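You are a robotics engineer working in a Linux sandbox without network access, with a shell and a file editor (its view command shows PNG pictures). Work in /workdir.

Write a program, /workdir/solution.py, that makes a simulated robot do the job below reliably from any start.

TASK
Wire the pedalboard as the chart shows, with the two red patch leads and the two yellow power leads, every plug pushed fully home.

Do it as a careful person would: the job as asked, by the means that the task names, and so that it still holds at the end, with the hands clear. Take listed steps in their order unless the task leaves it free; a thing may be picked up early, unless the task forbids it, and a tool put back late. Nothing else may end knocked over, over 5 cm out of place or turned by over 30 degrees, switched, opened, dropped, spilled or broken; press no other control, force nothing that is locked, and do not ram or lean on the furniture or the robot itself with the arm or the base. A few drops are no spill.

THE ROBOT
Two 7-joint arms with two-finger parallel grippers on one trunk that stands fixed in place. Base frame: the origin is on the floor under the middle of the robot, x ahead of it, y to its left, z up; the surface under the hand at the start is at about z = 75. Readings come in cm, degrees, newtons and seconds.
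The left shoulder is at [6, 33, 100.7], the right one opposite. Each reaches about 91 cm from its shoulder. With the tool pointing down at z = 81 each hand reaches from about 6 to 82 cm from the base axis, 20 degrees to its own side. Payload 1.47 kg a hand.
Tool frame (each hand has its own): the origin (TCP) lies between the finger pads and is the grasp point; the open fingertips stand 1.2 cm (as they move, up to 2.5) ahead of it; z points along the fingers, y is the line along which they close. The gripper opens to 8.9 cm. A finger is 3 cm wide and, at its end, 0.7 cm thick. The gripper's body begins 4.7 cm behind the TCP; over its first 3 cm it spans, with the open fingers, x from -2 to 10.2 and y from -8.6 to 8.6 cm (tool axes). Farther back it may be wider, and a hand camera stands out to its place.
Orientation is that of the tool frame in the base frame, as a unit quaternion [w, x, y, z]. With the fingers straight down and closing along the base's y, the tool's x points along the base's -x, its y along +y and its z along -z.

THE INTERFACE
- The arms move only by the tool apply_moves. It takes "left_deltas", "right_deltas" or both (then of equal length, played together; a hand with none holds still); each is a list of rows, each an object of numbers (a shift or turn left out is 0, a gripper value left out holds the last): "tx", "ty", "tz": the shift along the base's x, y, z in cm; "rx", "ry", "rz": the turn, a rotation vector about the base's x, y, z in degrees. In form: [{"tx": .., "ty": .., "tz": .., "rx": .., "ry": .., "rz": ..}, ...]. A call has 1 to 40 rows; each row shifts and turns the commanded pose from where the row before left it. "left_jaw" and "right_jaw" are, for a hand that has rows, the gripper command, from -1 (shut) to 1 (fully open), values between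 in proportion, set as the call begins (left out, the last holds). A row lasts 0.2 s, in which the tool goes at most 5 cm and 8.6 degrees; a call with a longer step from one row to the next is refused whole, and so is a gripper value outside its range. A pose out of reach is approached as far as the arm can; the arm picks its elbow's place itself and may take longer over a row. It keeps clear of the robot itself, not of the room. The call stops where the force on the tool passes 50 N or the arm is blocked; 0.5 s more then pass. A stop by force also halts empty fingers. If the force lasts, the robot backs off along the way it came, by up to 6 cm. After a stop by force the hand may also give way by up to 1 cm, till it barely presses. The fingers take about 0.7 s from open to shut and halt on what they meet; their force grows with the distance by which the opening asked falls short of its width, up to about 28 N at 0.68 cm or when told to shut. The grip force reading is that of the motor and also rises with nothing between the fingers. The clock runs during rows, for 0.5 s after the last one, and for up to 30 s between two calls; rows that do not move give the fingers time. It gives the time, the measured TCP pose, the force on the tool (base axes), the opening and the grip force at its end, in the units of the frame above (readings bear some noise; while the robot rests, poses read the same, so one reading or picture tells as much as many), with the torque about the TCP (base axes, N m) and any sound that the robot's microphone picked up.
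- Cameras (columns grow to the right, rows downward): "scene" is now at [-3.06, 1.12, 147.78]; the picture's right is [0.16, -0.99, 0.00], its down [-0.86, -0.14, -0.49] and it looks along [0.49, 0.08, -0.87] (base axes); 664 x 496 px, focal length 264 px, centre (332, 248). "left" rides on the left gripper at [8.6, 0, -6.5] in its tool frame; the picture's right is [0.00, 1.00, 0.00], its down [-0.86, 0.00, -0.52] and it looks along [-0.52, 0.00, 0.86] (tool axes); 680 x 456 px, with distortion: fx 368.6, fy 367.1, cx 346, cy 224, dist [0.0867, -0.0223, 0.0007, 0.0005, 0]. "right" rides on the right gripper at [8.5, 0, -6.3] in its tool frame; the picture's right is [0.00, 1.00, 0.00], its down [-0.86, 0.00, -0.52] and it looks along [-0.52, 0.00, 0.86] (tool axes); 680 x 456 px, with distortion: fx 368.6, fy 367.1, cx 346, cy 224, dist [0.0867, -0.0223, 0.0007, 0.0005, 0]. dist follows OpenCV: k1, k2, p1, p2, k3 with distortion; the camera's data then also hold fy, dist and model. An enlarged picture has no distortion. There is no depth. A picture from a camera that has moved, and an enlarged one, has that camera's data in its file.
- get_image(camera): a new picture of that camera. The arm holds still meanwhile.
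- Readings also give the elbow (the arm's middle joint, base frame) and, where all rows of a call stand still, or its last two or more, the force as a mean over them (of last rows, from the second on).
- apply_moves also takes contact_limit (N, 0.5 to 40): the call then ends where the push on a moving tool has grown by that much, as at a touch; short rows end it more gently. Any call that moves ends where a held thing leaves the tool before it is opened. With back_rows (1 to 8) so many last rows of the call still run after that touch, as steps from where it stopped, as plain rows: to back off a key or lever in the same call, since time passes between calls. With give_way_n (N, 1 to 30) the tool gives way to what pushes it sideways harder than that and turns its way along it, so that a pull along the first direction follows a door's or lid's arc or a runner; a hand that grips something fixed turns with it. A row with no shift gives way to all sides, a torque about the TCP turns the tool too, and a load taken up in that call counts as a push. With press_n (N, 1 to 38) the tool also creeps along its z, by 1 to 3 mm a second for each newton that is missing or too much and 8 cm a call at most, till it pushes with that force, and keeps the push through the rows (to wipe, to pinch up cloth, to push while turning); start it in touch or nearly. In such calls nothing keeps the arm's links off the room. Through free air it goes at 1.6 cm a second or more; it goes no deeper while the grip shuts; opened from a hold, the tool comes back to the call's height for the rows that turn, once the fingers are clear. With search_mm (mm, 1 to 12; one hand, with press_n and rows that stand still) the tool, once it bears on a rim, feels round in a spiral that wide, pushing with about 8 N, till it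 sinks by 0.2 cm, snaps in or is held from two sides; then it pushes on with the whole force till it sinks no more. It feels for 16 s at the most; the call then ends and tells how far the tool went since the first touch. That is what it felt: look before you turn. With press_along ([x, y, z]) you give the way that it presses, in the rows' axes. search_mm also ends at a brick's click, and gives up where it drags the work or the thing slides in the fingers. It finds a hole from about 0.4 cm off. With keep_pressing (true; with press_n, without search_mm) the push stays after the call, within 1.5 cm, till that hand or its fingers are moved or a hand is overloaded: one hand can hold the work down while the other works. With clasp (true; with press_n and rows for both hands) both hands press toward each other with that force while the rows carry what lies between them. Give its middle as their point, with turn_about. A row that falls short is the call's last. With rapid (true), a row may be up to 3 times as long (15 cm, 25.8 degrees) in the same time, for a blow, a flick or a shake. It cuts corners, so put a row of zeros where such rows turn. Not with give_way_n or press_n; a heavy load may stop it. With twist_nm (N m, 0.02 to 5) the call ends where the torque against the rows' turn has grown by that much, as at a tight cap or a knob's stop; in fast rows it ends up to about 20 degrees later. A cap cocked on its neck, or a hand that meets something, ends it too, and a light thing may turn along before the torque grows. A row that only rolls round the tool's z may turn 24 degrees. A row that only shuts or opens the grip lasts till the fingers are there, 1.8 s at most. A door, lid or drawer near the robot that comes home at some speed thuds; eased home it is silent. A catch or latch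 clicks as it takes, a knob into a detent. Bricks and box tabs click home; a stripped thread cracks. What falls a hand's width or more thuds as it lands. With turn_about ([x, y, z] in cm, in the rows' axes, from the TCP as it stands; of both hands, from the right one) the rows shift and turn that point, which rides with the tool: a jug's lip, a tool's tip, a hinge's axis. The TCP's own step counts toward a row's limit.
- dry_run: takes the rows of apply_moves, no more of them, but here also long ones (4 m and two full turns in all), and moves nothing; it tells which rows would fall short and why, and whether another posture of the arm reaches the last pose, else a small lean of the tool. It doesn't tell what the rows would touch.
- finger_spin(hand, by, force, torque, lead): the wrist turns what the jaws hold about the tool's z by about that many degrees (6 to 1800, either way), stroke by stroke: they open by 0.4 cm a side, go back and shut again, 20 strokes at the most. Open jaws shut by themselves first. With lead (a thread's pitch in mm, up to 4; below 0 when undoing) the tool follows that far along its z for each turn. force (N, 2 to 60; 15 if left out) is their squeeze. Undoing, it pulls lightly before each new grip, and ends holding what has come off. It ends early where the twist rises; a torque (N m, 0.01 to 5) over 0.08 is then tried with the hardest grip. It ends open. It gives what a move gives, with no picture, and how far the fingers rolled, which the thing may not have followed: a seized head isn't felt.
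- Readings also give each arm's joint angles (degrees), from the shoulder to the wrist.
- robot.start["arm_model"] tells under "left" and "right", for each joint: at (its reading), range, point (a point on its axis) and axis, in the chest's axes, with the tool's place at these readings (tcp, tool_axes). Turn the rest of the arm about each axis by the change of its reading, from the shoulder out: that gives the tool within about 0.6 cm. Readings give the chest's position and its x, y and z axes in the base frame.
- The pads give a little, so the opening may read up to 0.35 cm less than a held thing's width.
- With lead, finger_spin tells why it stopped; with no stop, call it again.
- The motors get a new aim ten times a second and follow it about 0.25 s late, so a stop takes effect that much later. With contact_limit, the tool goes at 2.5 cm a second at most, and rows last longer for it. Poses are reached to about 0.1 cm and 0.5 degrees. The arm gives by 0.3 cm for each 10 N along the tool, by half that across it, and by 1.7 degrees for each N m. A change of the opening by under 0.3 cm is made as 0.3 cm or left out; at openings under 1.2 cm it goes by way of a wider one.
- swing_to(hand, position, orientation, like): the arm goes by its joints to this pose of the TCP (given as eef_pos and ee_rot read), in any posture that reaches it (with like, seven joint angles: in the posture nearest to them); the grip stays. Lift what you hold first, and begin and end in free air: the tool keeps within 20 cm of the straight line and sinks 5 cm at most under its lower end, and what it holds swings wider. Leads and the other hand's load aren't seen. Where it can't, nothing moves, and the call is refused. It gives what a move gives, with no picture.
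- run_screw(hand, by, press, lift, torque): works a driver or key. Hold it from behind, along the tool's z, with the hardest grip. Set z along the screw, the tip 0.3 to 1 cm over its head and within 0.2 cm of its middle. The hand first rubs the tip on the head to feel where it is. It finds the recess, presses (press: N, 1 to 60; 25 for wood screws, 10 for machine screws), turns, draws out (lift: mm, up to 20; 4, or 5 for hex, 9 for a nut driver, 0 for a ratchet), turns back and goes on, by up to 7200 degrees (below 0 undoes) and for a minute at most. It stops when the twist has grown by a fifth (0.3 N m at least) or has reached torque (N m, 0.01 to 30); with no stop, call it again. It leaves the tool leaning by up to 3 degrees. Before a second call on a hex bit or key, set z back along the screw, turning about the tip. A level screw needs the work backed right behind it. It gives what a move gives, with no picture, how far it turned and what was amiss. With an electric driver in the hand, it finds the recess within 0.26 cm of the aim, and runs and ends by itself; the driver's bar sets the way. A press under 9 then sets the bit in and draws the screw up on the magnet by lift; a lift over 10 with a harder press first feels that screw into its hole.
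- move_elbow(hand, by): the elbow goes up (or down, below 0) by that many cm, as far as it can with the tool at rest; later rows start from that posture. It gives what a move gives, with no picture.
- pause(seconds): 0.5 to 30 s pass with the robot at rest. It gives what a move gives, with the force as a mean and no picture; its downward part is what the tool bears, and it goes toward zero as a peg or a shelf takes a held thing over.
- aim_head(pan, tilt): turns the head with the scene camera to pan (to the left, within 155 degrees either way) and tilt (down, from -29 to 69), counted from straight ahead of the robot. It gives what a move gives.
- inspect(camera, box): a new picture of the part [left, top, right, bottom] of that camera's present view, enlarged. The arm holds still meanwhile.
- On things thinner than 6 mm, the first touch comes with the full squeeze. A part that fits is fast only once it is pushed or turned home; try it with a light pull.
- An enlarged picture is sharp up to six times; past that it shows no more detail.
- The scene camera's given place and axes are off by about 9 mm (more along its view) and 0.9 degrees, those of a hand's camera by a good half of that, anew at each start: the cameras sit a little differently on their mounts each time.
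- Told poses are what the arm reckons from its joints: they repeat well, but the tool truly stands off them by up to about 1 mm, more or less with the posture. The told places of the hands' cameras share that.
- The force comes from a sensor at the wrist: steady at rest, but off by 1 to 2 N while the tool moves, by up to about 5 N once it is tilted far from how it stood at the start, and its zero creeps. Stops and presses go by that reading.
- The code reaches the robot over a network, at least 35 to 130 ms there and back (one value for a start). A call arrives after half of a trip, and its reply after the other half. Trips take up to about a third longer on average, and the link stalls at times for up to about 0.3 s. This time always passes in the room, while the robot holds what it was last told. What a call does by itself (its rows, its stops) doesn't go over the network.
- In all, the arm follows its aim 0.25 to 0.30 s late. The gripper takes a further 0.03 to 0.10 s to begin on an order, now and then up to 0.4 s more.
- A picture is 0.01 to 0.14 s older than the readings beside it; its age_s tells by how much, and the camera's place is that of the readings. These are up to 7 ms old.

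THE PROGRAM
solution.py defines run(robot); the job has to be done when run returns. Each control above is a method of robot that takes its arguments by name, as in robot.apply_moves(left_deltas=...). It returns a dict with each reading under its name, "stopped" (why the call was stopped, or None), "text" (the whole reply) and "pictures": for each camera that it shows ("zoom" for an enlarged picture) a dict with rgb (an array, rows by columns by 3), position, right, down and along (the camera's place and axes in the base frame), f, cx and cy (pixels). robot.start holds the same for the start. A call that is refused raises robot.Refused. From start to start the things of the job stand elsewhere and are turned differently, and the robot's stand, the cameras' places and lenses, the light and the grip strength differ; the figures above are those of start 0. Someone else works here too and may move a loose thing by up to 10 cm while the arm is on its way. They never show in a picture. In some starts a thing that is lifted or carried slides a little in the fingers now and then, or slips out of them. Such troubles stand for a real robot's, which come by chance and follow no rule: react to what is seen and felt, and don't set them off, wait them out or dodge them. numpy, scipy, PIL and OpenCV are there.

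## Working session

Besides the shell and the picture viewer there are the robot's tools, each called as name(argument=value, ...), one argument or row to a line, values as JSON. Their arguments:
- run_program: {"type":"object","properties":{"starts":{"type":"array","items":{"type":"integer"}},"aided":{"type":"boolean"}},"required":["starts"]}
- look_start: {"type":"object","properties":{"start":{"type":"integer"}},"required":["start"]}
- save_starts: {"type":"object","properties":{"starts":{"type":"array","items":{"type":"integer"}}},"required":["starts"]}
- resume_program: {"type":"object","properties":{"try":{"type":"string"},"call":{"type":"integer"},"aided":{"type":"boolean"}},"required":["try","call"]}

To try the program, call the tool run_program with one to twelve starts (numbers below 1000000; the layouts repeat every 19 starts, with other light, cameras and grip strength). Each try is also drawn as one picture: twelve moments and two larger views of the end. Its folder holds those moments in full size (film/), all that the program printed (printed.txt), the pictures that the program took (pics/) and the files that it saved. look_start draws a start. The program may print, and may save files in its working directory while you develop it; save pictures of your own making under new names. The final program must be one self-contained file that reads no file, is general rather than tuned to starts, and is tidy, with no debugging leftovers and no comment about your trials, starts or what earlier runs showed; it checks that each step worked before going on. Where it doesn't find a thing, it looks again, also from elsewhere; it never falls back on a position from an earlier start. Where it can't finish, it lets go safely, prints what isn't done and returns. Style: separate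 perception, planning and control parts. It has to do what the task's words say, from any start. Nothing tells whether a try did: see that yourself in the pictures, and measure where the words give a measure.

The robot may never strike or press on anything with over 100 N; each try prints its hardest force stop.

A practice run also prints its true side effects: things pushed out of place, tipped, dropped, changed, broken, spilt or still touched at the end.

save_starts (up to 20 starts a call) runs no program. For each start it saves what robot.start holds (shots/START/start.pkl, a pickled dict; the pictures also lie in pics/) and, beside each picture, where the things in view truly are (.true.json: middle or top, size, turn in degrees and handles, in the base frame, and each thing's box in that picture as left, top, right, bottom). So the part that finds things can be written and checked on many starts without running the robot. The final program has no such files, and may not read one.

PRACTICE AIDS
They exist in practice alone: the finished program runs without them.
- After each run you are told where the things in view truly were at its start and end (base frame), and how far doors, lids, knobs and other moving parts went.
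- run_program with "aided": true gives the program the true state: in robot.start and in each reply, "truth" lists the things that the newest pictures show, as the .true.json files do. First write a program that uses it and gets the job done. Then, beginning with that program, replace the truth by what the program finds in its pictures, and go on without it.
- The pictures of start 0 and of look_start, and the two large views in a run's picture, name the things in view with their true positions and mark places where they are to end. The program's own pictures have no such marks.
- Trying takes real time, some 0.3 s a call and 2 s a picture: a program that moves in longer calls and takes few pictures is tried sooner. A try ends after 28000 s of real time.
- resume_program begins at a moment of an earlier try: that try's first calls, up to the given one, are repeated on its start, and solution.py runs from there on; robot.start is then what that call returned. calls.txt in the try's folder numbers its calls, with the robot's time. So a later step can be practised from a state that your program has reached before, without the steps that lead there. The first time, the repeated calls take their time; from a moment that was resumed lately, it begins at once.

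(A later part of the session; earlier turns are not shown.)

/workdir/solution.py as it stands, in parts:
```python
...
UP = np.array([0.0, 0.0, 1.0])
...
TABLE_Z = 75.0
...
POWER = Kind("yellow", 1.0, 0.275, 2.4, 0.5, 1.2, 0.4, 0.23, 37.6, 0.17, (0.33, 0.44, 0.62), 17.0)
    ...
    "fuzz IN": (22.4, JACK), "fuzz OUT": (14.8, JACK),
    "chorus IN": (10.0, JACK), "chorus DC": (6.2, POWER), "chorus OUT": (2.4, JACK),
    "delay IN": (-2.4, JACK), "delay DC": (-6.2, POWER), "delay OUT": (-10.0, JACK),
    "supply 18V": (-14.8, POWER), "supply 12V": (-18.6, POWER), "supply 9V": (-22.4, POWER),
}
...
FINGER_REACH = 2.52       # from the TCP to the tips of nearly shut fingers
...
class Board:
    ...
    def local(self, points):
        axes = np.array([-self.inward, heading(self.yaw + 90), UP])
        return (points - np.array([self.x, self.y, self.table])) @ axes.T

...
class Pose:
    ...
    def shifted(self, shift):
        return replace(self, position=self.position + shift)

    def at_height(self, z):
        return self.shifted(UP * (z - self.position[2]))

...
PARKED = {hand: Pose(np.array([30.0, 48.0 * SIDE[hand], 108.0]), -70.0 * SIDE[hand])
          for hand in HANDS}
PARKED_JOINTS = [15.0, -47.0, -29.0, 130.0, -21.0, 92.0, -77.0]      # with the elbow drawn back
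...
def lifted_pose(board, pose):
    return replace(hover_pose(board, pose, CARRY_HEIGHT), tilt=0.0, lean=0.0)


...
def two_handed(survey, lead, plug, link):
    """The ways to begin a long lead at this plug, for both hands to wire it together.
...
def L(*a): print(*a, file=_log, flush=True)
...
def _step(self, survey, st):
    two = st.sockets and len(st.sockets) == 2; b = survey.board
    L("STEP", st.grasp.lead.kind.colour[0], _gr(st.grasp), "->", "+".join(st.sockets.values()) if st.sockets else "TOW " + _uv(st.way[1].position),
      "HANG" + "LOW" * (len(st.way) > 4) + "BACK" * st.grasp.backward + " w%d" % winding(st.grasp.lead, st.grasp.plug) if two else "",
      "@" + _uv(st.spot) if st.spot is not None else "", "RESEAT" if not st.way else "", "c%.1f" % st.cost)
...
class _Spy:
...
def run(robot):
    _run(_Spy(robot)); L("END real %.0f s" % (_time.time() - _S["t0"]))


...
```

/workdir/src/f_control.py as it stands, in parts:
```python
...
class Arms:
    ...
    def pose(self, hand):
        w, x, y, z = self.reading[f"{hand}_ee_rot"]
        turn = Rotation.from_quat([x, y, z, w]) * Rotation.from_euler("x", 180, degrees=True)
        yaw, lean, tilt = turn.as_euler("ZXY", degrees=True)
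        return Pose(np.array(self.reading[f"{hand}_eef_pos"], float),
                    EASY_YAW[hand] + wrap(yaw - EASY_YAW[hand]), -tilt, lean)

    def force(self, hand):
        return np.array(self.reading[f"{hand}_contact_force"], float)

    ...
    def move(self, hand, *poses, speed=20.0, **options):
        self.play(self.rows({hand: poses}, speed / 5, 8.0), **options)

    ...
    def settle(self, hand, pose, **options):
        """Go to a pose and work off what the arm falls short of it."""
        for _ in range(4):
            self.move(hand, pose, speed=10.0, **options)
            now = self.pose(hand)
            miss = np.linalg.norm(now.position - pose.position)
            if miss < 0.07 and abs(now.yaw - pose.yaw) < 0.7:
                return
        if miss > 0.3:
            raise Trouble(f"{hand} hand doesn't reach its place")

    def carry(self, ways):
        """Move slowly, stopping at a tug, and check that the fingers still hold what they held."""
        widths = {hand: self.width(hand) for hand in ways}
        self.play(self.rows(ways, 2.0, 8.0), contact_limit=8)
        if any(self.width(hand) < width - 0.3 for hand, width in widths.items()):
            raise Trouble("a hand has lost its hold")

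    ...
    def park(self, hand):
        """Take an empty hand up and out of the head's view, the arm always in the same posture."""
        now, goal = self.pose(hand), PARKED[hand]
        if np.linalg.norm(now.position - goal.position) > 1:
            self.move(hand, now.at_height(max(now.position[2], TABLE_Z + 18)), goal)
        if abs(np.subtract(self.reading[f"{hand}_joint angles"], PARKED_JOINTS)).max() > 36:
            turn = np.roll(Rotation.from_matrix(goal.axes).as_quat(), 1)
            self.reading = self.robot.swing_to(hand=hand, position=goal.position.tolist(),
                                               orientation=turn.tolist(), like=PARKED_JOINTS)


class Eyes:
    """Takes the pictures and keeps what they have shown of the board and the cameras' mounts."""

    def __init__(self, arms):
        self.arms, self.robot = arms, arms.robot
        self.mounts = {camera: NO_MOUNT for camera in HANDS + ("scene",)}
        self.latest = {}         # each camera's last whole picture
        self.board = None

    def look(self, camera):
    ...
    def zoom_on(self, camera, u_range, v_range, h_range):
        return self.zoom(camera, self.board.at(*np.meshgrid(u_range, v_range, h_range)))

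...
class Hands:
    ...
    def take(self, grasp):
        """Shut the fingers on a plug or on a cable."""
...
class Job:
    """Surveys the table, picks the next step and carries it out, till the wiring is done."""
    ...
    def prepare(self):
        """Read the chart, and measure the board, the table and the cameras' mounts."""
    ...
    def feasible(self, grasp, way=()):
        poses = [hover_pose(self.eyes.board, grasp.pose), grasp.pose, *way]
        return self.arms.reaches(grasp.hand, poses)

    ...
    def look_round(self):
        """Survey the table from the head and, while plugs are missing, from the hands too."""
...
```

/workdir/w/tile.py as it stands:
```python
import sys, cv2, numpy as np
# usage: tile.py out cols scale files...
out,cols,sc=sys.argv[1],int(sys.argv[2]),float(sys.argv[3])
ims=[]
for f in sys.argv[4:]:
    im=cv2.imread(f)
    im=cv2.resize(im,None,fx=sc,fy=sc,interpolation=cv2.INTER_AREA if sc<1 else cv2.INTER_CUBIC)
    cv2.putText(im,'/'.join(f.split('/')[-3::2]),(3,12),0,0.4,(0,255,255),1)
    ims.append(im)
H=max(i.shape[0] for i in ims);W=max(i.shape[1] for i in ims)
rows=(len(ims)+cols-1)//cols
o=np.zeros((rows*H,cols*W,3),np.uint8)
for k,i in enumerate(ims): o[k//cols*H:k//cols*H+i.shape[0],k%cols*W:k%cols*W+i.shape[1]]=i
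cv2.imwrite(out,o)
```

View /tmp/a.png

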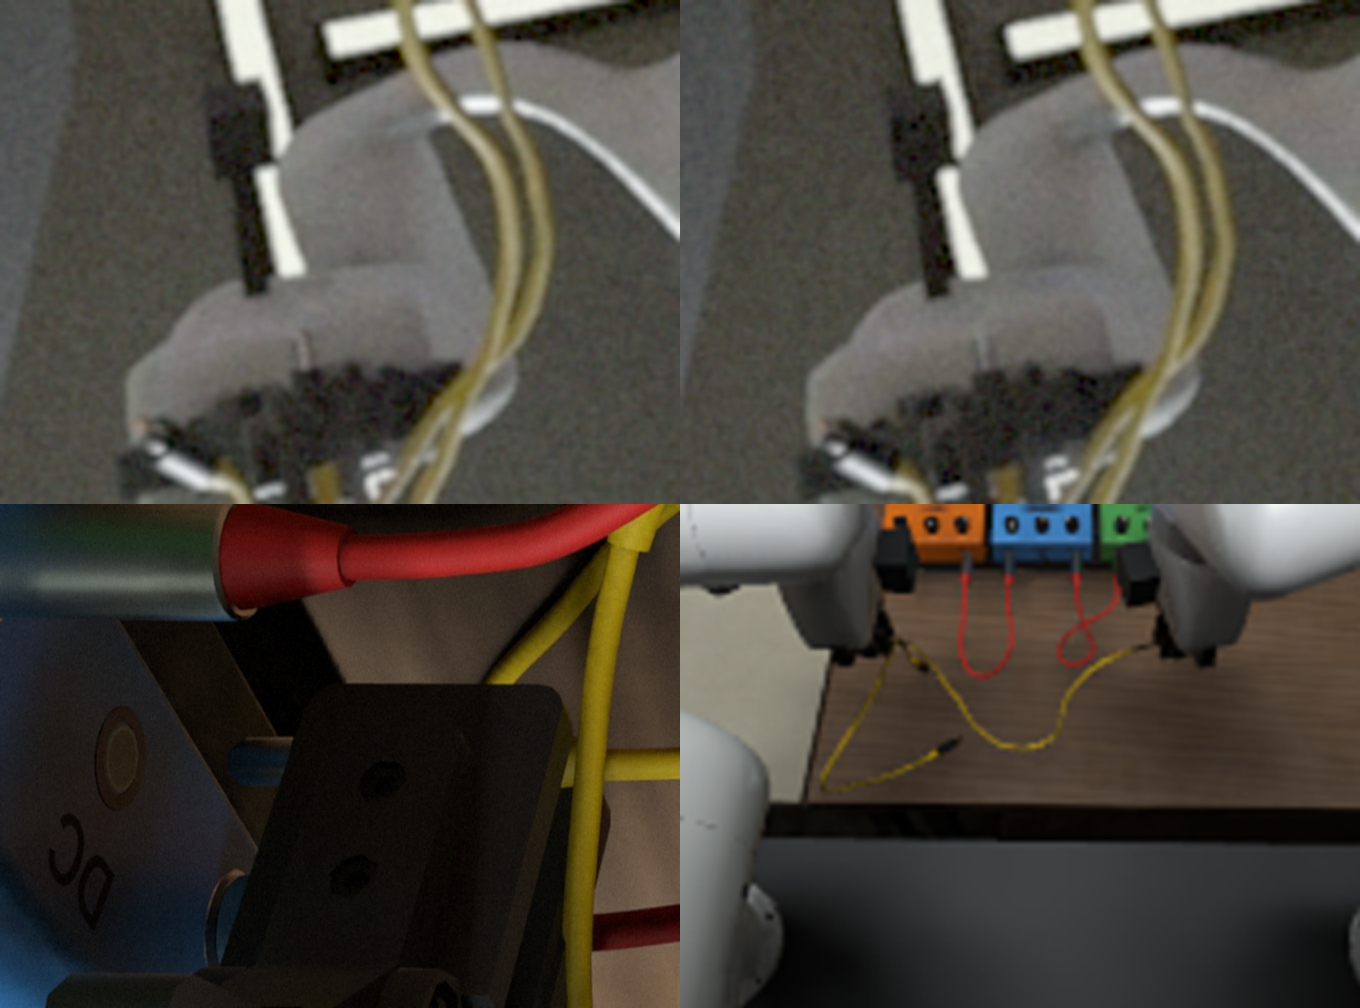

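```bash
cd /workdir && cp src/f_control.py w/f_control_touchdown.py && python3 - <<'E'
import re
old=open('w/src_042/f_control.py').read()
new=old.replace('''        now = self.pose(hand)
        if np.linalg.norm(now.position - PARKED[hand].position) > 1:
            self.move(hand, now.at_height(max(now.position[2], TABLE_Z + 18)), PARKED[hand])
''','''        now, goal = self.pose(hand), PARKED[hand]
        if np.linalg.norm(now.position - goal.position) > 1:
            self.move(hand, now.at_height(max(now.position[2], TABLE_Z + 18)), goal)
''').replace('''            self.reading = self.robot.swing_to(
                hand=hand, position=list(self.reading[f"{hand}_eef_pos"]),
                orientation=list(self.reading[f"{hand}_ee_rot"]), like=PARKED_JOINTS)
''','''            turn = np.roll(Rotation.from_matrix(goal.axes).as_quat(), 1)
            self.reading = self.robot.swing_to(hand=hand, position=goal.position.tolist(),
                                               orientation=turn.tolist(), like=PARKED_JOINTS)
''')
open('src/f_control.py','w').write(new)
E
diff src/f_control.py w/src_042/f_control.py | wc -l
cat > w/diag7.py <<'E'

# ---- diagnostic: ways to lift one of two interlaced leads ----
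import zlib
VARIANTS = ["L-0", "L-8", "R-0", "R-8"]
def run(robot):
    robot = _Spy(robot); job = Job(robot); job.prepare(); arms, hands, eyes = job.arms, job.hands, job.eyes
    code = zlib.crc32(robot.start["pictures"]["scene"]["rgb"].tobytes())
    name = VARIANTS[code % len(VARIANTS)]; which, forward = name[0], float(name[2:])
    L("VARIANT", name)
    s = job.look_round(); b = s.board
    ys = sorted((l for l in s.leads if l.kind is POWER), key=lambda l: b.local(l.cable.mean(0))[1])
    lead = ys[which == "L"]; hand = "right" if which == "L" else "left"
    plug = min(lead.plugs, key=lambda p: b.local(p.neck)[0])
    steps = [x for x in two_handed(s, lead, plug, ("chorus DC", "supply 9V")) if x.grasp.hand == hand and not x.grasp.backward]
    st = min(steps, key=lambda x: x.cost); _step(job, s, st)
    start, top = st.way[0], st.way[-1]
    if forward:
        low = start.shifted(3 * UP + 1.5 * plug.axis)
        mid = replace(start.shifted(9 * UP + 0.6 * forward * plug.axis), tilt=top.tilt)
        lifted = replace(lifted_pose(b, start).shifted(forward * plug.axis), tilt=top.tilt)
        st.way = [start, low, mid, lifted, lifted.shifted((top.position - lifted.position) * [0.3, 0.3, 0.65]), top]
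    L("  yaws", start.yaw, top.yaw, job.feasible(st.grasp, st.way))
    def shot(name): cv2.imwrite(name, eyes.zoom_on("scene", (4, 32), (-25, 25), (0, 8)).rgb[:, :, ::-1])
    with suppress(*job.troubles):
        hands.take(st.grasp); L("  z", arms.pose(hand).position[2] - FINGER_REACH - b.table, arms.force(hand))
        shot("a_took.jpg")
        arms.carry({hand: st.way[:-2]}); shot("b_lifted.jpg")
        arms.carry({hand: st.way[-2:]}); arms.reading = robot.pause(seconds=4.0)
    shot("c_hung.jpg")
    L("END real %.0f s" % (_time.time() - _S["t0"]))
E
./build.sh && cat w/diag7.py >> solution.py && python3 -m py_compile solution.py
```

```text
16
2291 solution.py
```

run_program(
  starts=[2,21,40,59,78,97,116,135,154,173,192,211],
  aided=true,
)

```text
start 2: the program ran to its end; ended at 153 s after 70 calls; force stops 0; side effects: pedal power a is still touched; picture: runs/047_start2/film.png
truly, at the start (base frame, cm): red patch lead middle [41.2, 9.7, 75.4]; jack plug middle [42.3, 0.1, 75.7], turned 169.0 degrees; jack plug middle [36.4, 1.3, 75.7], turned 169.0 degrees; red patch lead middle [42.3, -23.0, 75.4]; jack plug middle [36.8, -15.0, 75.7], turned 16.0 degrees; jack plug middle [42.6, -13.4, 75.7], turned 16.0 degrees; yellow power lead middle [27.5, 1.1, 75.2]; power plug middle [28.6, -10.3, 75.5], turned 177.0 degrees; power plug middle [22.6, -10.0, 75.5], turned 177.0 degrees; yellow power lead middle [26.9, -12.3, 75.3]; power plug middle [23.4, -0.8, 75.5], turned -2.0 degrees; power plug middle [29.4, -1.0, 75.5], turned -2.0 degrees; pedalboard middle [53.7, -2.6, 79.7], turned -89.0 degrees
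truly, at the end (base frame, cm): red patch lead middle [41.2, 9.7, 75.4]; jack plug middle [42.3, 0.1, 75.7], turned 169.0 degrees; jack plug middle [36.4, 1.3, 75.7], turned 169.0 degrees; red patch lead middle [42.3, -23.0, 75.4]; jack plug middle [36.8, -15.0, 75.7], turned 16.0 degrees; jack plug middle [42.6, -13.4, 75.7], turned 16.0 degrees; yellow power lead middle [30.0, -4.8, 113.1]; power plug middle [28.7, -10.1, 127.6], turned -179.0 degrees; power plug middle [28.7, -4.3, 92.4], turned -12.0 degrees; yellow power lead middle [27.0, -11.9, 75.3]; power plug middle [28.9, -1.7, 75.5], turned -41.0 degrees; power plug middle [34.0, -1.3, 75.5], turned -26.0 degrees

start 21: the program ran to its end; ended at 153 s after 66 calls; force stops 0; side effects: pedal power a is still touched; picture: runs/047_start21/film.png
truly, at the start (base frame, cm): red patch lead middle [41.2, 9.7, 75.4]; jack plug middle [42.3, 0.1, 75.7], turned 169.0 degrees; jack plug middle [36.4, 1.3, 75.7], turned 169.0 degrees; red patch lead middle [42.3, -23.0, 75.4]; jack plug middle [36.8, -15.0, 75.7], turned 16.0 degrees; jack plug middle [42.6, -13.4, 75.7], turned 16.0 degrees; yellow power lead middle [27.5, 1.1, 75.2]; power plug middle [28.6, -10.3, 75.5], turned 177.0 degrees; power plug middle [22.6, -10.0, 75.5], turned 177.0 degrees; yellow power lead middle [26.9, -12.3, 75.3]; power plug middle [23.4, -0.8, 75.5], turned -2.0 degrees; power plug middle [29.4, -1.0, 75.5], turned -2.0 degrees; pedalboard middle [53.7, -2.6, 79.7], turned -89.0 degrees
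truly, at the end (base frame, cm): red patch lead middle [41.2, 9.7, 75.4]; jack plug middle [42.3, 0.1, 75.7], turned 169.0 degrees; jack plug middle [36.4, 1.3, 75.7], turned 169.0 degrees; red patch lead middle [42.3, -23.0, 75.4]; jack plug middle [36.8, -15.0, 75.7], turned 16.0 degrees; jack plug middle [42.6, -13.4, 75.7], turned 16.0 degrees; yellow power lead middle [29.4, -4.2, 113.1]; power plug middle [28.6, -10.1, 127.6], turned -176.0 degrees; power plug middle [28.2, -4.0, 92.4], turned 11.0 degrees; yellow power lead middle [31.8, 3.5, 75.3]; power plug middle [23.5, -3.3, 75.5], turned 110.0 degrees; power plug middle [32.9, -6.6, 75.5], turned -154.0 degrees

start 40: the program ran to its end; ended at 157 s after 66 calls; force stops 0; side effects: pedal power a is still touched; picture: runs/047_start40/film.png
truly, at the start (base frame, cm): red patch lead middle [41.2, 9.7, 75.4]; jack plug middle [42.3, 0.1, 75.7], turned 169.0 degrees; jack plug middle [36.4, 1.3, 75.7], turned 169.0 degrees; red patch lead middle [42.3, -23.0, 75.4]; jack plug middle [36.8, -15.0, 75.7], turned 16.0 degrees; jack plug middle [42.6, -13.4, 75.7], turned 16.0 degrees; yellow power lead middle [27.5, 1.1, 75.2]; power plug middle [28.6, -10.3, 75.5], turned 177.0 degrees; power plug middle [22.6, -10.0, 75.5], turned 177.0 degrees; yellow power lead middle [26.9, -12.3, 75.3]; power plug middle [23.4, -0.8, 75.5], turned -2.0 degrees; power plug middle [29.4, -1.0, 75.5], turned -2.0 degrees; pedalboard middle [53.7, -2.6, 79.7], turned -89.0 degrees; purple key switch middle [40.7, -47.8, 76.5], turned -180.0 degrees; orange key switch middle [49.1, -47.8, 76.5], turned -90.0 degrees; wiring chart middle [75.8, 2.8, 88.3], turned -98.0 degrees
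truly, at the end (base frame, cm): red patch lead middle [41.2, 9.7, 75.4]; jack plug middle [42.3, 0.1, 75.7], turned 169.0 degrees; jack plug middle [36.4, 1.3, 75.7], turned 169.0 degrees; red patch lead middle [42.3, -23.0, 75.4]; jack plug middle [36.8, -15.0, 75.7], turned 16.0 degrees; jack plug middle [42.6, -13.4, 75.7], turned 16.0 degrees; yellow power lead middle [29.5, -4.8, 112.8]; power plug middle [28.4, -10.1, 127.6], turned -175.0 degrees; power plug middle [28.0, -4.4, 92.3], turned -1.0 degrees; yellow power lead middle [29.1, -13.2, 75.3]; power plug middle [26.1, -2.4, 75.5], turned -11.0 degrees; power plug middle [34.6, -1.5, 75.5], turned -20.0 degrees

start 59: the program ran to its end; ended at 148 s after 66 calls; force stops 0; side effects: pedal power b is still touched; picture: runs/047_start59/film.png
truly, at the start (base frame, cm): red patch lead middle [41.2, 9.7, 75.4]; jack plug middle [42.3, 0.1, 75.7], turned 169.0 degrees; jack plug middle [36.4, 1.3, 75.7], turned 169.0 degrees; red patch lead middle [42.3, -23.0, 75.4]; jack plug middle [36.8, -15.0, 75.7], turned 16.0 degrees; jack plug middle [42.6, -13.4, 75.7], turned 16.0 degrees; yellow power lead middle [27.5, 1.1, 75.2]; power plug middle [28.6, -10.3, 75.5], turned 177.0 degrees; power plug middle [22.6, -10.0, 75.5], turned 177.0 degrees; yellow power lead middle [26.9, -12.3, 75.3]; power plug middle [23.4, -0.8, 75.5], turned -2.0 degrees; power plug middle [29.4, -1.0, 75.5], turned -2.0 degrees; pedalboard middle [53.7, -2.6, 79.7], turned -89.0 degrees; purple key switch middle [40.7, -47.8, 76.5], turned -180.0 degrees; orange key switch middle [49.1, -47.8, 76.5], turned -90.0 degrees; switch rack middle [44.9, -50.0, 75.5], turned -90.0 degrees
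truly, at the end (base frame, cm): red patch lead middle [41.2, 9.7, 75.4]; jack plug middle [42.3, 0.1, 75.7], turned 169.0 degrees; jack plug middle [36.4, 1.3, 75.7], turned 169.0 degrees; red patch lead middle [42.3, -23.0, 75.4]; jack plug middle [36.8, -15.0, 75.7], turned 16.0 degrees; jack plug middle [42.6, -13.4, 75.7], turned 16.0 degrees; yellow power lead middle [27.5, 0.9, 75.2]; power plug middle [28.5, -10.6, 75.5], turned 177.0 degrees; power plug middle [22.6, -10.0, 75.5], turned 177.0 degrees; yellow power lead middle [29.6, 4.2, 113.1]; power plug middle [28.3, 3.6, 92.4], turned 176.0 degrees; power plug middle [28.6, 10.1, 127.4], turned 2.0 degrees; purple key switch middle [40.7, -47.8, 76.5], turned -180.0 degrees; blue key switch middle [44.9, -52.2, 76.5], turned 0.0 degrees; switch rack middle [44.9, -50.0, 75.5], turned -90.0 degrees; orange key switch middle [49.1, -47.8, 76.5], turned -90.0 degrees

start 78: the program ran to its end; ended at 148 s after 65 calls; force stops 0; side effects: pedal power b is still touched; picture: runs/047_start78/film.png
truly, at the start (base frame, cm): red patch lead middle [41.2, 9.7, 75.4]; jack plug middle [42.3, 0.1, 75.7], turned 169.0 degrees; jack plug middle [36.4, 1.3, 75.7], turned 169.0 degrees; red patch lead middle [42.3, -23.0, 75.4]; jack plug middle [36.8, -15.0, 75.7], turned 16.0 degrees; jack plug middle [42.6, -13.4, 75.7], turned 16.0 degrees; yellow power lead middle [27.5, 1.1, 75.2]; power plug middle [28.6, -10.3, 75.5], turned 177.0 degrees; power plug middle [22.6, -10.0, 75.5], turned 177.0 degrees; yellow power lead middle [26.9, -12.3, 75.3]; power plug middle [23.4, -0.8, 75.5], turned -2.0 degrees; power plug middle [29.4, -1.0, 75.5], turned -2.0 degrees; pedalboard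 middle [53.7, -2.6, 79.7], turned -89.0 degrees; purple key switch middle [40.7, -47.8, 76.5], turned -180.0 degrees; orange key switch middle [49.1, -47.8, 76.5], turned -90.0 degrees; switch rack middle [44.9, -50.0, 75.5], turned -90.0 degrees
truly, at the end (base frame, cm): red patch lead middle [41.2, 9.7, 75.4]; jack plug middle [42.3, 0.1, 75.7], turned 169.0 degrees; jack plug middle [36.4, 1.3, 75.7], turned 169.0 degrees; red patch lead middle [42.3, -23.0, 75.4]; jack plug middle [36.8, -15.0, 75.7], turned 16.0 degrees; jack plug middle [42.6, -13.4, 75.7], turned 16.0 degrees; yellow power lead middle [30.0, 0.0, 75.2]; power plug middle [26.8, -10.6, 75.5], turned 162.0 degrees; power plug middle [24.8, -10.5, 75.5], turned 168.0 degrees; yellow power lead middle [29.4, 4.3, 113.1]; power plug middle [28.1, 3.8, 92.5], turned 165.0 degrees; power plug middle [28.6, 10.3, 127.4], turned -1.0 degrees; purple key switch middle [40.7, -47.8, 76.5], turned -180.0 degrees; blue key switch middle [44.9, -52.2, 76.5], turned 0.0 degrees; switch rack middle [44.9, -50.0, 75.5], turned -90.0 degrees; orange key switch middle [49.1, -47.8, 76.5], turned -90.0 degrees

start 97: the program ran to its end; ended at 122 s after 60 calls; force stops 0; side effects: pedal power lead is still touched; picture: runs/047_start97/film.png
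truly, at the start (base frame, cm): red patch lead middle [41.2, 9.7, 75.4]; jack plug middle [42.3, 0.1, 75.7], turned 169.0 degrees; jack plug middle [36.4, 1.3, 75.7], turned 169.0 degrees; red patch lead middle [42.3, -23.0, 75.4]; jack plug middle [36.8, -15.0, 75.7], turned 16.0 degrees; jack plug middle [42.6, -13.4, 75.7], turned 16.0 degrees; yellow power lead middle [27.5, 1.1, 75.2]; power plug middle [28.6, -10.3, 75.5], turned 177.0 degrees; power plug middle [22.6, -10.0, 75.5], turned 177.0 degrees; yellow power lead middle [26.9, -12.3, 75.3]; power plug middle [23.4, -0.8, 75.5], turned -2.0 degrees; power plug middle [29.4, -1.0, 75.5], turned -2.0 degrees; pedalboard middle [53.7, -2.6, 79.7], turned -89.0 degrees; purple key switch middle [40.7, -47.8, 76.5], turned -180.0 degrees; orange key switch middle [49.1, -47.8, 76.5], turned -90.0 degrees; switch rack middle [44.9, -50.0, 75.5], turned -90.0 degrees
truly, at the end (base frame, cm): red patch lead middle [41.2, 9.7, 75.4]; jack plug middle [42.3, 0.1, 75.7], turned 169.0 degrees; jack plug middle [36.4, 1.3, 75.7], turned 169.0 degrees; red patch lead middle [42.3, -23.0, 75.4]; jack plug middle [36.8, -15.0, 75.7], turned 16.0 degrees; jack plug middle [42.6, -13.4, 75.7], turned 16.0 degrees; yellow power lead middle [28.3, 0.4, 75.2]; power plug middle [25.4, -9.8, 75.5], turned 143.0 degrees; power plug middle [22.6, -10.0, 75.5], turned 177.0 degrees; yellow power lead middle [26.9, -12.3, 75.3]; power plug middle [23.4, -0.8, 75.5], turned -2.0 degrees; power plug middle [29.3, -1.0, 75.5], turned -3.0 degrees; pedalboard middle [53.7, -2.6, 79.7], turned -89.0 degrees; purple key switch middle [40.7, -47.8, 76.5], turned -180.0 degrees; blue key switch middle [44.9, -52.2, 76.5], turned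 0.0 degrees; switch rack middle [44.9, -50.0, 75.5], turned -90.0 degrees

start 116: the program ran to its end; ended at 151 s after 65 calls; force stops 0; side effects: pedal power a is still touched; picture: runs/047_start116/film.png
truly, at the start (base frame, cm): red patch lead middle [41.2, 9.7, 75.4]; jack plug middle [42.3, 0.1, 75.7], turned 169.0 degrees; jack plug middle [36.4, 1.3, 75.7], turned 169.0 degrees; red patch lead middle [42.3, -23.0, 75.4]; jack plug middle [36.8, -15.0, 75.7], turned 16.0 degrees; jack plug middle [42.6, -13.4, 75.7], turned 16.0 degrees; yellow power lead middle [27.5, 1.1, 75.2]; power plug middle [28.6, -10.3, 75.5], turned 177.0 degrees; power plug middle [22.6, -10.0, 75.5], turned 177.0 degrees; yellow power lead middle [26.9, -12.3, 75.3]; power plug middle [23.4, -0.8, 75.5], turned -2.0 degrees; power plug middle [29.4, -1.0, 75.5], turned -2.0 degrees; pedalboard middle [53.7, -2.7, 79.7], turned -89.0 degrees; wiring chart middle [75.8, 2.8, 88.3], turned -98.0 degrees
truly, at the end (base frame, cm): red patch lead middle [41.2, 9.7, 75.4]; jack plug middle [42.3, 0.1, 75.7], turned 169.0 degrees; jack plug middle [36.5, 1.3, 75.7], turned 169.0 degrees; red patch lead middle [42.3, -23.0, 75.4]; jack plug middle [36.8, -15.0, 75.7], turned 16.0 degrees; jack plug middle [42.6, -13.4, 75.7], turned 16.0 degrees; yellow power lead middle [29.8, -4.7, 113.0]; power plug middle [28.6, -10.0, 127.6], turned 178.0 degrees; power plug middle [28.5, -4.3, 92.4], turned -8.0 degrees; yellow power lead middle [25.9, -13.3, 75.3]; power plug middle [23.0, -2.7, 75.5], turned -7.0 degrees; power plug middle [25.2, -1.7, 75.5], turned 12.0 degrees

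start 135: the program ran to its end; ended at 149 s after 67 calls; force stops 0; side effects: pedal power b is still touched; picture: runs/047_start135/film.png
truly, at the start (base frame, cm): red patch lead middle [41.2, 9.7, 75.4]; jack plug middle [42.3, 0.1, 75.7], turned 169.0 degrees; jack plug middle [36.4, 1.3, 75.7], turned 169.0 degrees; red patch lead middle [42.3, -23.0, 75.4]; jack plug middle [36.8, -15.0, 75.7], turned 16.0 degrees; jack plug middle [42.6, -13.4, 75.7], turned 16.0 degrees; yellow power lead middle [27.5, 1.1, 75.2]; power plug middle [28.6, -10.3, 75.5], turned 177.0 degrees; power plug middle [22.6, -10.0, 75.5], turned 177.0 degrees; yellow power lead middle [26.9, -12.3, 75.3]; power plug middle [23.4, -0.8, 75.5], turned -2.0 degrees; power plug middle [29.4, -1.0, 75.5], turned -2.0 degrees; pedalboard middle [53.7, -2.6, 79.7], turned -89.0 degrees; purple key switch middle [40.7, -47.8, 76.5], turned -180.0 degrees; orange key switch middle [49.1, -47.8, 76.5], turned -90.0 degrees; switch rack middle [44.9, -50.0, 75.5], turned -90.0 degrees
truly, at the end (base frame, cm): red patch lead middle [41.2, 9.7, 75.4]; jack plug middle [42.3, 0.1, 75.7], turned 169.0 degrees; jack plug middle [36.4, 1.3, 75.7], turned 169.0 degrees; red patch lead middle [42.3, -23.0, 75.4]; jack plug middle [36.8, -15.0, 75.7], turned 16.0 degrees; jack plug middle [42.6, -13.4, 75.7], turned 16.0 degrees; yellow power lead middle [23.2, 3.4, 75.4]; power plug middle [28.1, -5.9, 75.5], turned 30.0 degrees; power plug middle [18.2, -6.7, 74.3], turned -48.0 degrees; yellow power lead middle [29.3, 4.3, 113.1]; power plug middle [28.0, 3.7, 92.4], turned 175.0 degrees; power plug middle [28.5, 10.1, 127.4], turned -2.0 degrees; purple key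 switch middle [40.7, -47.8, 76.5], turned -180.0 degrees; blue key switch middle [44.9, -52.2, 76.5], turned 0.0 degrees; switch rack middle [44.9, -50.0, 75.5], turned -90.0 degrees; orange key switch middle [49.1, -47.8, 76.5], turned -90.0 degrees

start 154: the program ran to its end; ended at 151 s after 66 calls; force stops 0; side effects: pedal power b is still touched; picture: runs/047_start154/film.png
truly, at the start (base frame, cm): red patch lead middle [41.2, 9.7, 75.4]; jack plug middle [42.3, 0.1, 75.7], turned 169.0 degrees; jack plug middle [36.4, 1.3, 75.7], turned 169.0 degrees; red patch lead middle [42.3, -23.0, 75.4]; jack plug middle [36.8, -15.0, 75.7], turned 16.0 degrees; jack plug middle [42.6, -13.4, 75.7], turned 16.0 degrees; yellow power lead middle [27.5, 1.1, 75.2]; power plug middle [28.6, -10.3, 75.5], turned 177.0 degrees; power plug middle [22.6, -10.0, 75.5], turned 177.0 degrees; yellow power lead middle [26.9, -12.3, 75.3]; power plug middle [23.4, -0.8, 75.5], turned -2.0 degrees; power plug middle [29.4, -1.0, 75.5], turned -2.0 degrees; pedalboard middle [53.7, -2.6, 79.7], turned -89.0 degrees; purple key switch middle [40.7, -47.8, 76.5], turned -180.0 degrees; orange key switch middle [49.1, -47.8, 76.5], turned -90.0 degrees; switch rack middle [44.9, -50.0, 75.5], turned -90.0 degrees
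truly, at the end (base frame, cm): red patch lead middle [41.2, 9.7, 75.4]; jack plug middle [42.3, 0.1, 75.7], turned 169.0 degrees; jack plug middle [36.4, 1.3, 75.7], turned 169.0 degrees; red patch lead middle [42.3, -23.0, 75.4]; jack plug middle [36.8, -15.0, 75.7], turned 16.0 degrees; jack plug middle [42.6, -13.4, 75.7], turned 16.0 degrees; yellow power lead middle [22.0, -9.0, 4.1]; power plug middle [21.5, 1.9, 5.1], turned -171.0 degrees; power plug middle [19.2, 2.2, 5.1], turned 172.0 degrees; yellow power lead middle [29.6, 4.3, 113.1]; power plug middle [28.3, 3.6, 92.5], turned 177.0 degrees; power plug middle [28.6, 10.4, 127.4], turned 3.0 degrees; purple key switch middle [40.7, -47.8, 76.5], turned -180.0 degrees; blue key switch middle [44.9, -52.2, 76.5], turned 0.0 degrees; switch rack middle [44.9, -50.0, 75.5], turned -90.0 degrees; orange key switch middle [49.1, -47.8, 76.5], turned -90.0 degrees

start 173: the program ran to its end; ended at 152 s after 70 calls; force stops 0; side effects: pedal power b is still touched; picture: runs/047_start173/film.png
truly, at the start (base frame, cm): red patch lead middle [41.2, 9.7, 75.4]; jack plug middle [42.3, 0.1, 75.7], turned 169.0 degrees; jack plug middle [36.4, 1.3, 75.7], turned 169.0 degrees; red patch lead middle [42.3, -23.0, 75.4]; jack plug middle [36.8, -15.0, 75.7], turned 16.0 degrees; jack plug middle [42.6, -13.4, 75.7], turned 16.0 degrees; yellow power lead middle [27.5, 1.1, 75.2]; power plug middle [28.6, -10.3, 75.5], turned 177.0 degrees; power plug middle [22.6, -10.0, 75.5], turned 177.0 degrees; yellow power lead middle [26.9, -12.3, 75.3]; power plug middle [23.4, -0.8, 75.5], turned -2.0 degrees; power plug middle [29.4, -1.0, 75.5], turned -2.0 degrees; pedalboard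 middle [53.7, -2.6, 79.7], turned -89.0 degrees
truly, at the end (base frame, cm): red patch lead middle [41.2, 9.7, 75.4]; jack plug middle [42.3, 0.1, 75.7], turned 169.0 degrees; jack plug middle [36.4, 1.3, 75.7], turned 169.0 degrees; red patch lead middle [42.3, -23.0, 75.4]; jack plug middle [36.8, -15.0, 75.7], turned 16.0 degrees; jack plug middle [42.6, -13.4, 75.7], turned 16.0 degrees; yellow power lead middle [31.5, -0.9, 75.8]; power plug middle [28.4, -10.8, 75.5], turned -10.0 degrees; power plug middle [21.6, -6.4, 75.5], turned -80.0 degrees; yellow power lead middle [29.8, 4.5, 113.2]; power plug middle [28.6, 3.7, 92.5], turned -179.0 degrees; power plug middle [28.6, 10.3, 127.5], turned 3.0 degrees; purple key switch middle [40.7, -47.8, 76.5], turned -180.0 degrees; blue key switch middle [44.9, -52.2, 76.5], turned 0.0 degrees; switch rack middle [44.9, -50.0, 75.5], turned -90.0 degrees; orange key switch middle [49.1, -47.8, 76.5], turned -90.0 degrees

start 192: the program ran to its end; ended at 126 s after 63 calls; force stops 1, the hardest at 50 N; side effects: pedal power a is still touched; pedal power lead is still touched; picture: runs/047_start192/film.png
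truly, at the start (base frame, cm): red patch lead middle [41.2, 9.7, 75.4]; jack plug middle [42.3, 0.1, 75.7], turned 169.0 degrees; jack plug middle [36.4, 1.3, 75.7], turned 169.0 degrees; red patch lead middle [42.3, -23.0, 75.4]; jack plug middle [36.8, -15.0, 75.7], turned 16.0 degrees; jack plug middle [42.6, -13.4, 75.7], turned 16.0 degrees; yellow power lead middle [27.5, 1.1, 75.2]; power plug middle [28.6, -10.3, 75.5], turned 177.0 degrees; power plug middle [22.6, -10.0, 75.5], turned 177.0 degrees; yellow power lead middle [26.9, -12.3, 75.3]; power plug middle [23.4, -0.8, 75.5], turned -2.0 degrees; power plug middle [29.4, -1.0, 75.5], turned -2.0 degrees; pedalboard middle [53.7, -2.6, 79.7], turned -89.0 degrees
truly, at the end (base frame, cm): red patch lead middle [41.2, 9.7, 75.4]; jack plug middle [42.3, 0.1, 75.7], turned 169.0 degrees; jack plug middle [36.4, 1.3, 75.7], turned 169.0 degrees; jack plug middle [36.8, -15.0, 75.7], turned 16.0 degrees; yellow power lead middle [27.2, 1.2, 75.2]; power plug middle [28.7, -10.3, 75.6], turned 174.0 degrees; power plug middle [25.4, -10.0, 75.5], turned -171.0 degrees; yellow power lead middle [28.2, -10.5, 75.3]; power plug middle [23.8, 0.5, 75.5], turned 14.0 degrees; power plug middle [25.8, 0.2, 75.5], turned 26.0 degrees; pedalboard middle [53.7, -2.6, 79.7], turned -89.0 degrees

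start 211: the program ran to its end; ended at 149 s after 67 calls; force stops 0; side effects: pedal power b is still touched; picture: runs/047_start211/film.png
truly, at the start (base frame, cm): red patch lead middle [41.2, 9.7, 75.4]; jack plug middle [42.3, 0.1, 75.7], turned 169.0 degrees; jack plug middle [36.4, 1.3, 75.7], turned 169.0 degrees; red patch lead middle [42.3, -23.0, 75.4]; jack plug middle [36.8, -15.0, 75.7], turned 16.0 degrees; jack plug middle [42.6, -13.4, 75.7], turned 16.0 degrees; yellow power lead middle [27.5, 1.1, 75.2]; power plug middle [28.6, -10.3, 75.5], turned 177.0 degrees; power plug middle [22.6, -10.0, 75.5], turned 177.0 degrees; yellow power lead middle [26.9, -12.3, 75.3]; power plug middle [23.4, -0.8, 75.5], turned -2.0 degrees; power plug middle [29.4, -1.0, 75.5], turned -2.0 degrees; pedalboard middle [53.7, -2.6, 79.7], turned -89.0 degrees; purple key switch middle [40.7, -47.8, 76.5], turned -180.0 degrees; orange key switch middle [49.1, -47.8, 76.5], turned -90.0 degrees; switch rack middle [44.9, -50.0, 75.5], turned -90.0 degrees
truly, at the end (base frame, cm): red patch lead middle [41.2, 9.7, 75.4]; jack plug middle [42.3, 0.1, 75.7], turned 169.0 degrees; jack plug middle [36.4, 1.3, 75.7], turned 169.0 degrees; red patch lead middle [42.3, -23.0, 75.4]; jack plug middle [36.8, -15.0, 75.7], turned 16.0 degrees; jack plug middle [42.6, -13.4, 75.7], turned 16.0 degrees; yellow power lead middle [28.6, 0.4, 75.2]; power plug middle [24.2, -9.3, 75.5], turned 147.0 degrees; power plug middle [22.3, -9.7, 75.5], turned 167.0 degrees; yellow power lead middle [29.6, 4.4, 113.3]; power plug middle [28.3, 3.6, 92.7], turned -176.0 degrees; power plug middle [28.6, 10.2, 127.7], turned -1.0 degrees; purple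 key switch middle [40.7, -47.8, 76.5], turned -180.0 degrees; blue key switch middle [44.9, -52.2, 76.5], turned 0.0 degrees; switch rack middle [44.9, -50.0, 75.5], turned -90.0 degrees; orange key switch middle [49.1, -47.8, 76.5], turned -90.0 degrees
```

```bash
cd /workdir; for d in runs/047_*; do echo "== $d"; grep -e VARIANT -e STEP -e TROUBLE -e '  z' -e thud -e close $d/log.txt | cut -c1-170; done; python3 w/tile.py /tmp/a.png 6 0.42 $(for d in runs/047_start{2,21,40,116,192,97,59,78,135,154,173,211}; do for f in a_took b_lifted c_hung; do [ -f $d/$f.jpg ] && echo $d/$f.jpg || echo $d/c_hung.jpg; done; done)
```

```text
== runs/047_start116
  TROUBLE 41 stopped in row 10 (left hand): the force on the tool changed by as much as was asked; the commanded pose now lies on the row's line, as far along as the tool
VARIANT L-8
STEP y (19.0,-6.1,-96) right -95/2.1 AHEAD6.0 -> chorus DC+supply 9V HANG w-182 @(19.0,-0.8)  c17.8
  close (19.1,-6.0,-98)
  z 0.12999999999999545 [-0.1  0.  -0.2]
== runs/047_start135
  TROUBLE 43 stopped in row 10 (left hand): the force on the tool changed by as much as was asked; the commanded pose now lies on the row's line, as far along as the tool
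VARIANT R-8
STEP y (18.2,1.1,88) left 90/2.1 AHEAD6.0 -> chorus DC+supply 9V HANG w183 @(18.8,7.2)  c18.1
  close (18.0,1.1,91)
  z 0.20000000000000284 [-0.3  0.1 -0.3]
== runs/047_start154
  TROUBLE 41 stopped in row 10 (left hand): the force on the tool changed by as much as was asked; the commanded pose now lies on the row's line, as far along as the tool
VARIANT R-0
STEP y (18.2,1.1,89) left 90/2.1 AHEAD6.0 -> chorus DC+supply 9V HANG w181 @(18.9,7.2)  c17.8
  close (18.2,1.0,94)
  z 0.12000000000000455 [-0.3  0.9  0. ]
  [64] ['heard: thud, thud']
== runs/047_start173
  TROUBLE 43 stopped in row 10 (left hand): the force on the tool changed by as much as was asked; the commanded pose now lies on the row's line, as far along as the tool
VARIANT R-8
STEP y (18.2,1.1,90) left 91/2.1 AHEAD6.0 -> chorus DC+supply 9V HANG w184 @(18.8,7.2)  c17.9
  close (18.1,1.1,88)
  z 0.10999999999999943 [ 0.   0.  -0.2]
== runs/047_start192
  TROUBLE 43 stopped in row 10 (left hand): the force on the tool changed by as much as was asked; the commanded pose now lies on the row's line, as far along as the tool
VARIANT L-8
STEP y (19.1,-6.1,-95) right -94/2.1 AHEAD6.0 -> chorus DC+supply 9V HANG w-181 @(19.0,-0.7)  c17.8
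  close (18.9,-5.8,-96)
  TROUBLE 62 stopped in row 1 (right hand): the force on the tool passed its limit at 50 N (the readings are from after the stop); the commanded pose is now the measured 
== runs/047_start2
  TROUBLE 44 stopped in row 10 (left hand): the force on the tool changed by as much as was asked; the commanded pose now lies on the row's line, as far along as the tool
VARIANT L-8
STEP y (19.1,-6.1,-95) right -94/2.1 AHEAD6.0 -> chorus DC+supply 9V HANG w-184 @(19.0,-0.8)  c17.9
  close (19.2,-6.0,-98)
  z 0.10999999999999943 [ 0.   0.1 -0.5]
== runs/047_start21
  TROUBLE 41 stopped in row 11 (left hand): the force on the tool changed by as much as was asked; the commanded pose now lies on the row's line, as far along as the tool
VARIANT L-0
STEP y (19.1,-6.1,-96) right -95/2.1 AHEAD6.0 -> chorus DC+supply 9V HANG w-182 @(19.0,-0.8)  c17.8
  close (19.1,-6.0,-98)
  z 0.11999999999999034 [-0.1 -0.2  0.1]
== runs/047_start211
  TROUBLE 43 stopped in row 11 (left hand): the force on the tool changed by as much as was asked; the commanded pose now lies on the row's line, as far along as the tool
VARIANT R-8
STEP y (18.2,1.1,89) left 90/2.1 AHEAD6.0 -> chorus DC+supply 9V HANG w182 @(18.8,7.2)  c18.0
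  close (18.1,1.1,88)
  z 0.0 [0.  0.  0.3]
== runs/047_start40
  TROUBLE 42 stopped in row 10 (left hand): the force on the tool changed by as much as was asked; the commanded pose now lies on the row's line, as far along as the tool
VARIANT L-8
STEP y (19.0,-6.1,-95) right -94/2.1 AHEAD6.0 -> chorus DC+supply 9V HANG w-182 @(19.0,-0.8)  c17.8
  close (19.0,-6.1,-97)
  z 0.0899999999999892 [-0.2  0.3 -0.1]
== runs/047_start59
  TROUBLE 41 stopped in row 11 (left hand): the force on the tool changed by as much as was asked; the commanded pose now lies on the row's line, as far along as the tool
VARIANT R-8
STEP y (18.1,1.1,88) left 90/2.1 AHEAD6.0 -> chorus DC+supply 9V HANG w179 @(18.8,7.2)  c19.6
  close (18.1,1.0,84)
  TROUBLE 57 stopped in row 14 (left hand): the force on the tool changed by as much as was asked; the commanded pose now lies on the row's line, as far along as the tool
  z 0.35999999999999943 [ 0.7  0.1 -0.1]
== runs/047_start78
  TROUBLE 41 stopped in row 11 (left hand): the force on the tool changed by as much as was asked; the commanded pose now lies on the row's line, as far along as the tool
VARIANT R-8
STEP y (18.2,1.1,88) left 90/2.1 AHEAD6.0 -> chorus DC+supply 9V HANG w181 @(18.8,7.1)  c17.8
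  close (18.2,0.9,92)
  z 0.18999999999999773 [-0.2 -0.2 -0.1]
  [61] ['heard: thud']
== runs/047_start97
  TROUBLE 42 stopped in row 10 (left hand): the force on the tool changed by as much as was asked; the commanded pose now lies on the row's line, as far along as the tool
VARIANT R-8
STEP y (18.2,1.1,88) left 90/2.1 AHEAD6.0 -> chorus DC+supply 9V HANG w181 @(18.8,7.2)  c17.8
  close (18.0,0.9,89)
  TROUBLE 59 stopped in row 18 (left hand): the force on the tool changed by as much as was asked; the commanded pose now lies on the row's line, as far along as the tool
```

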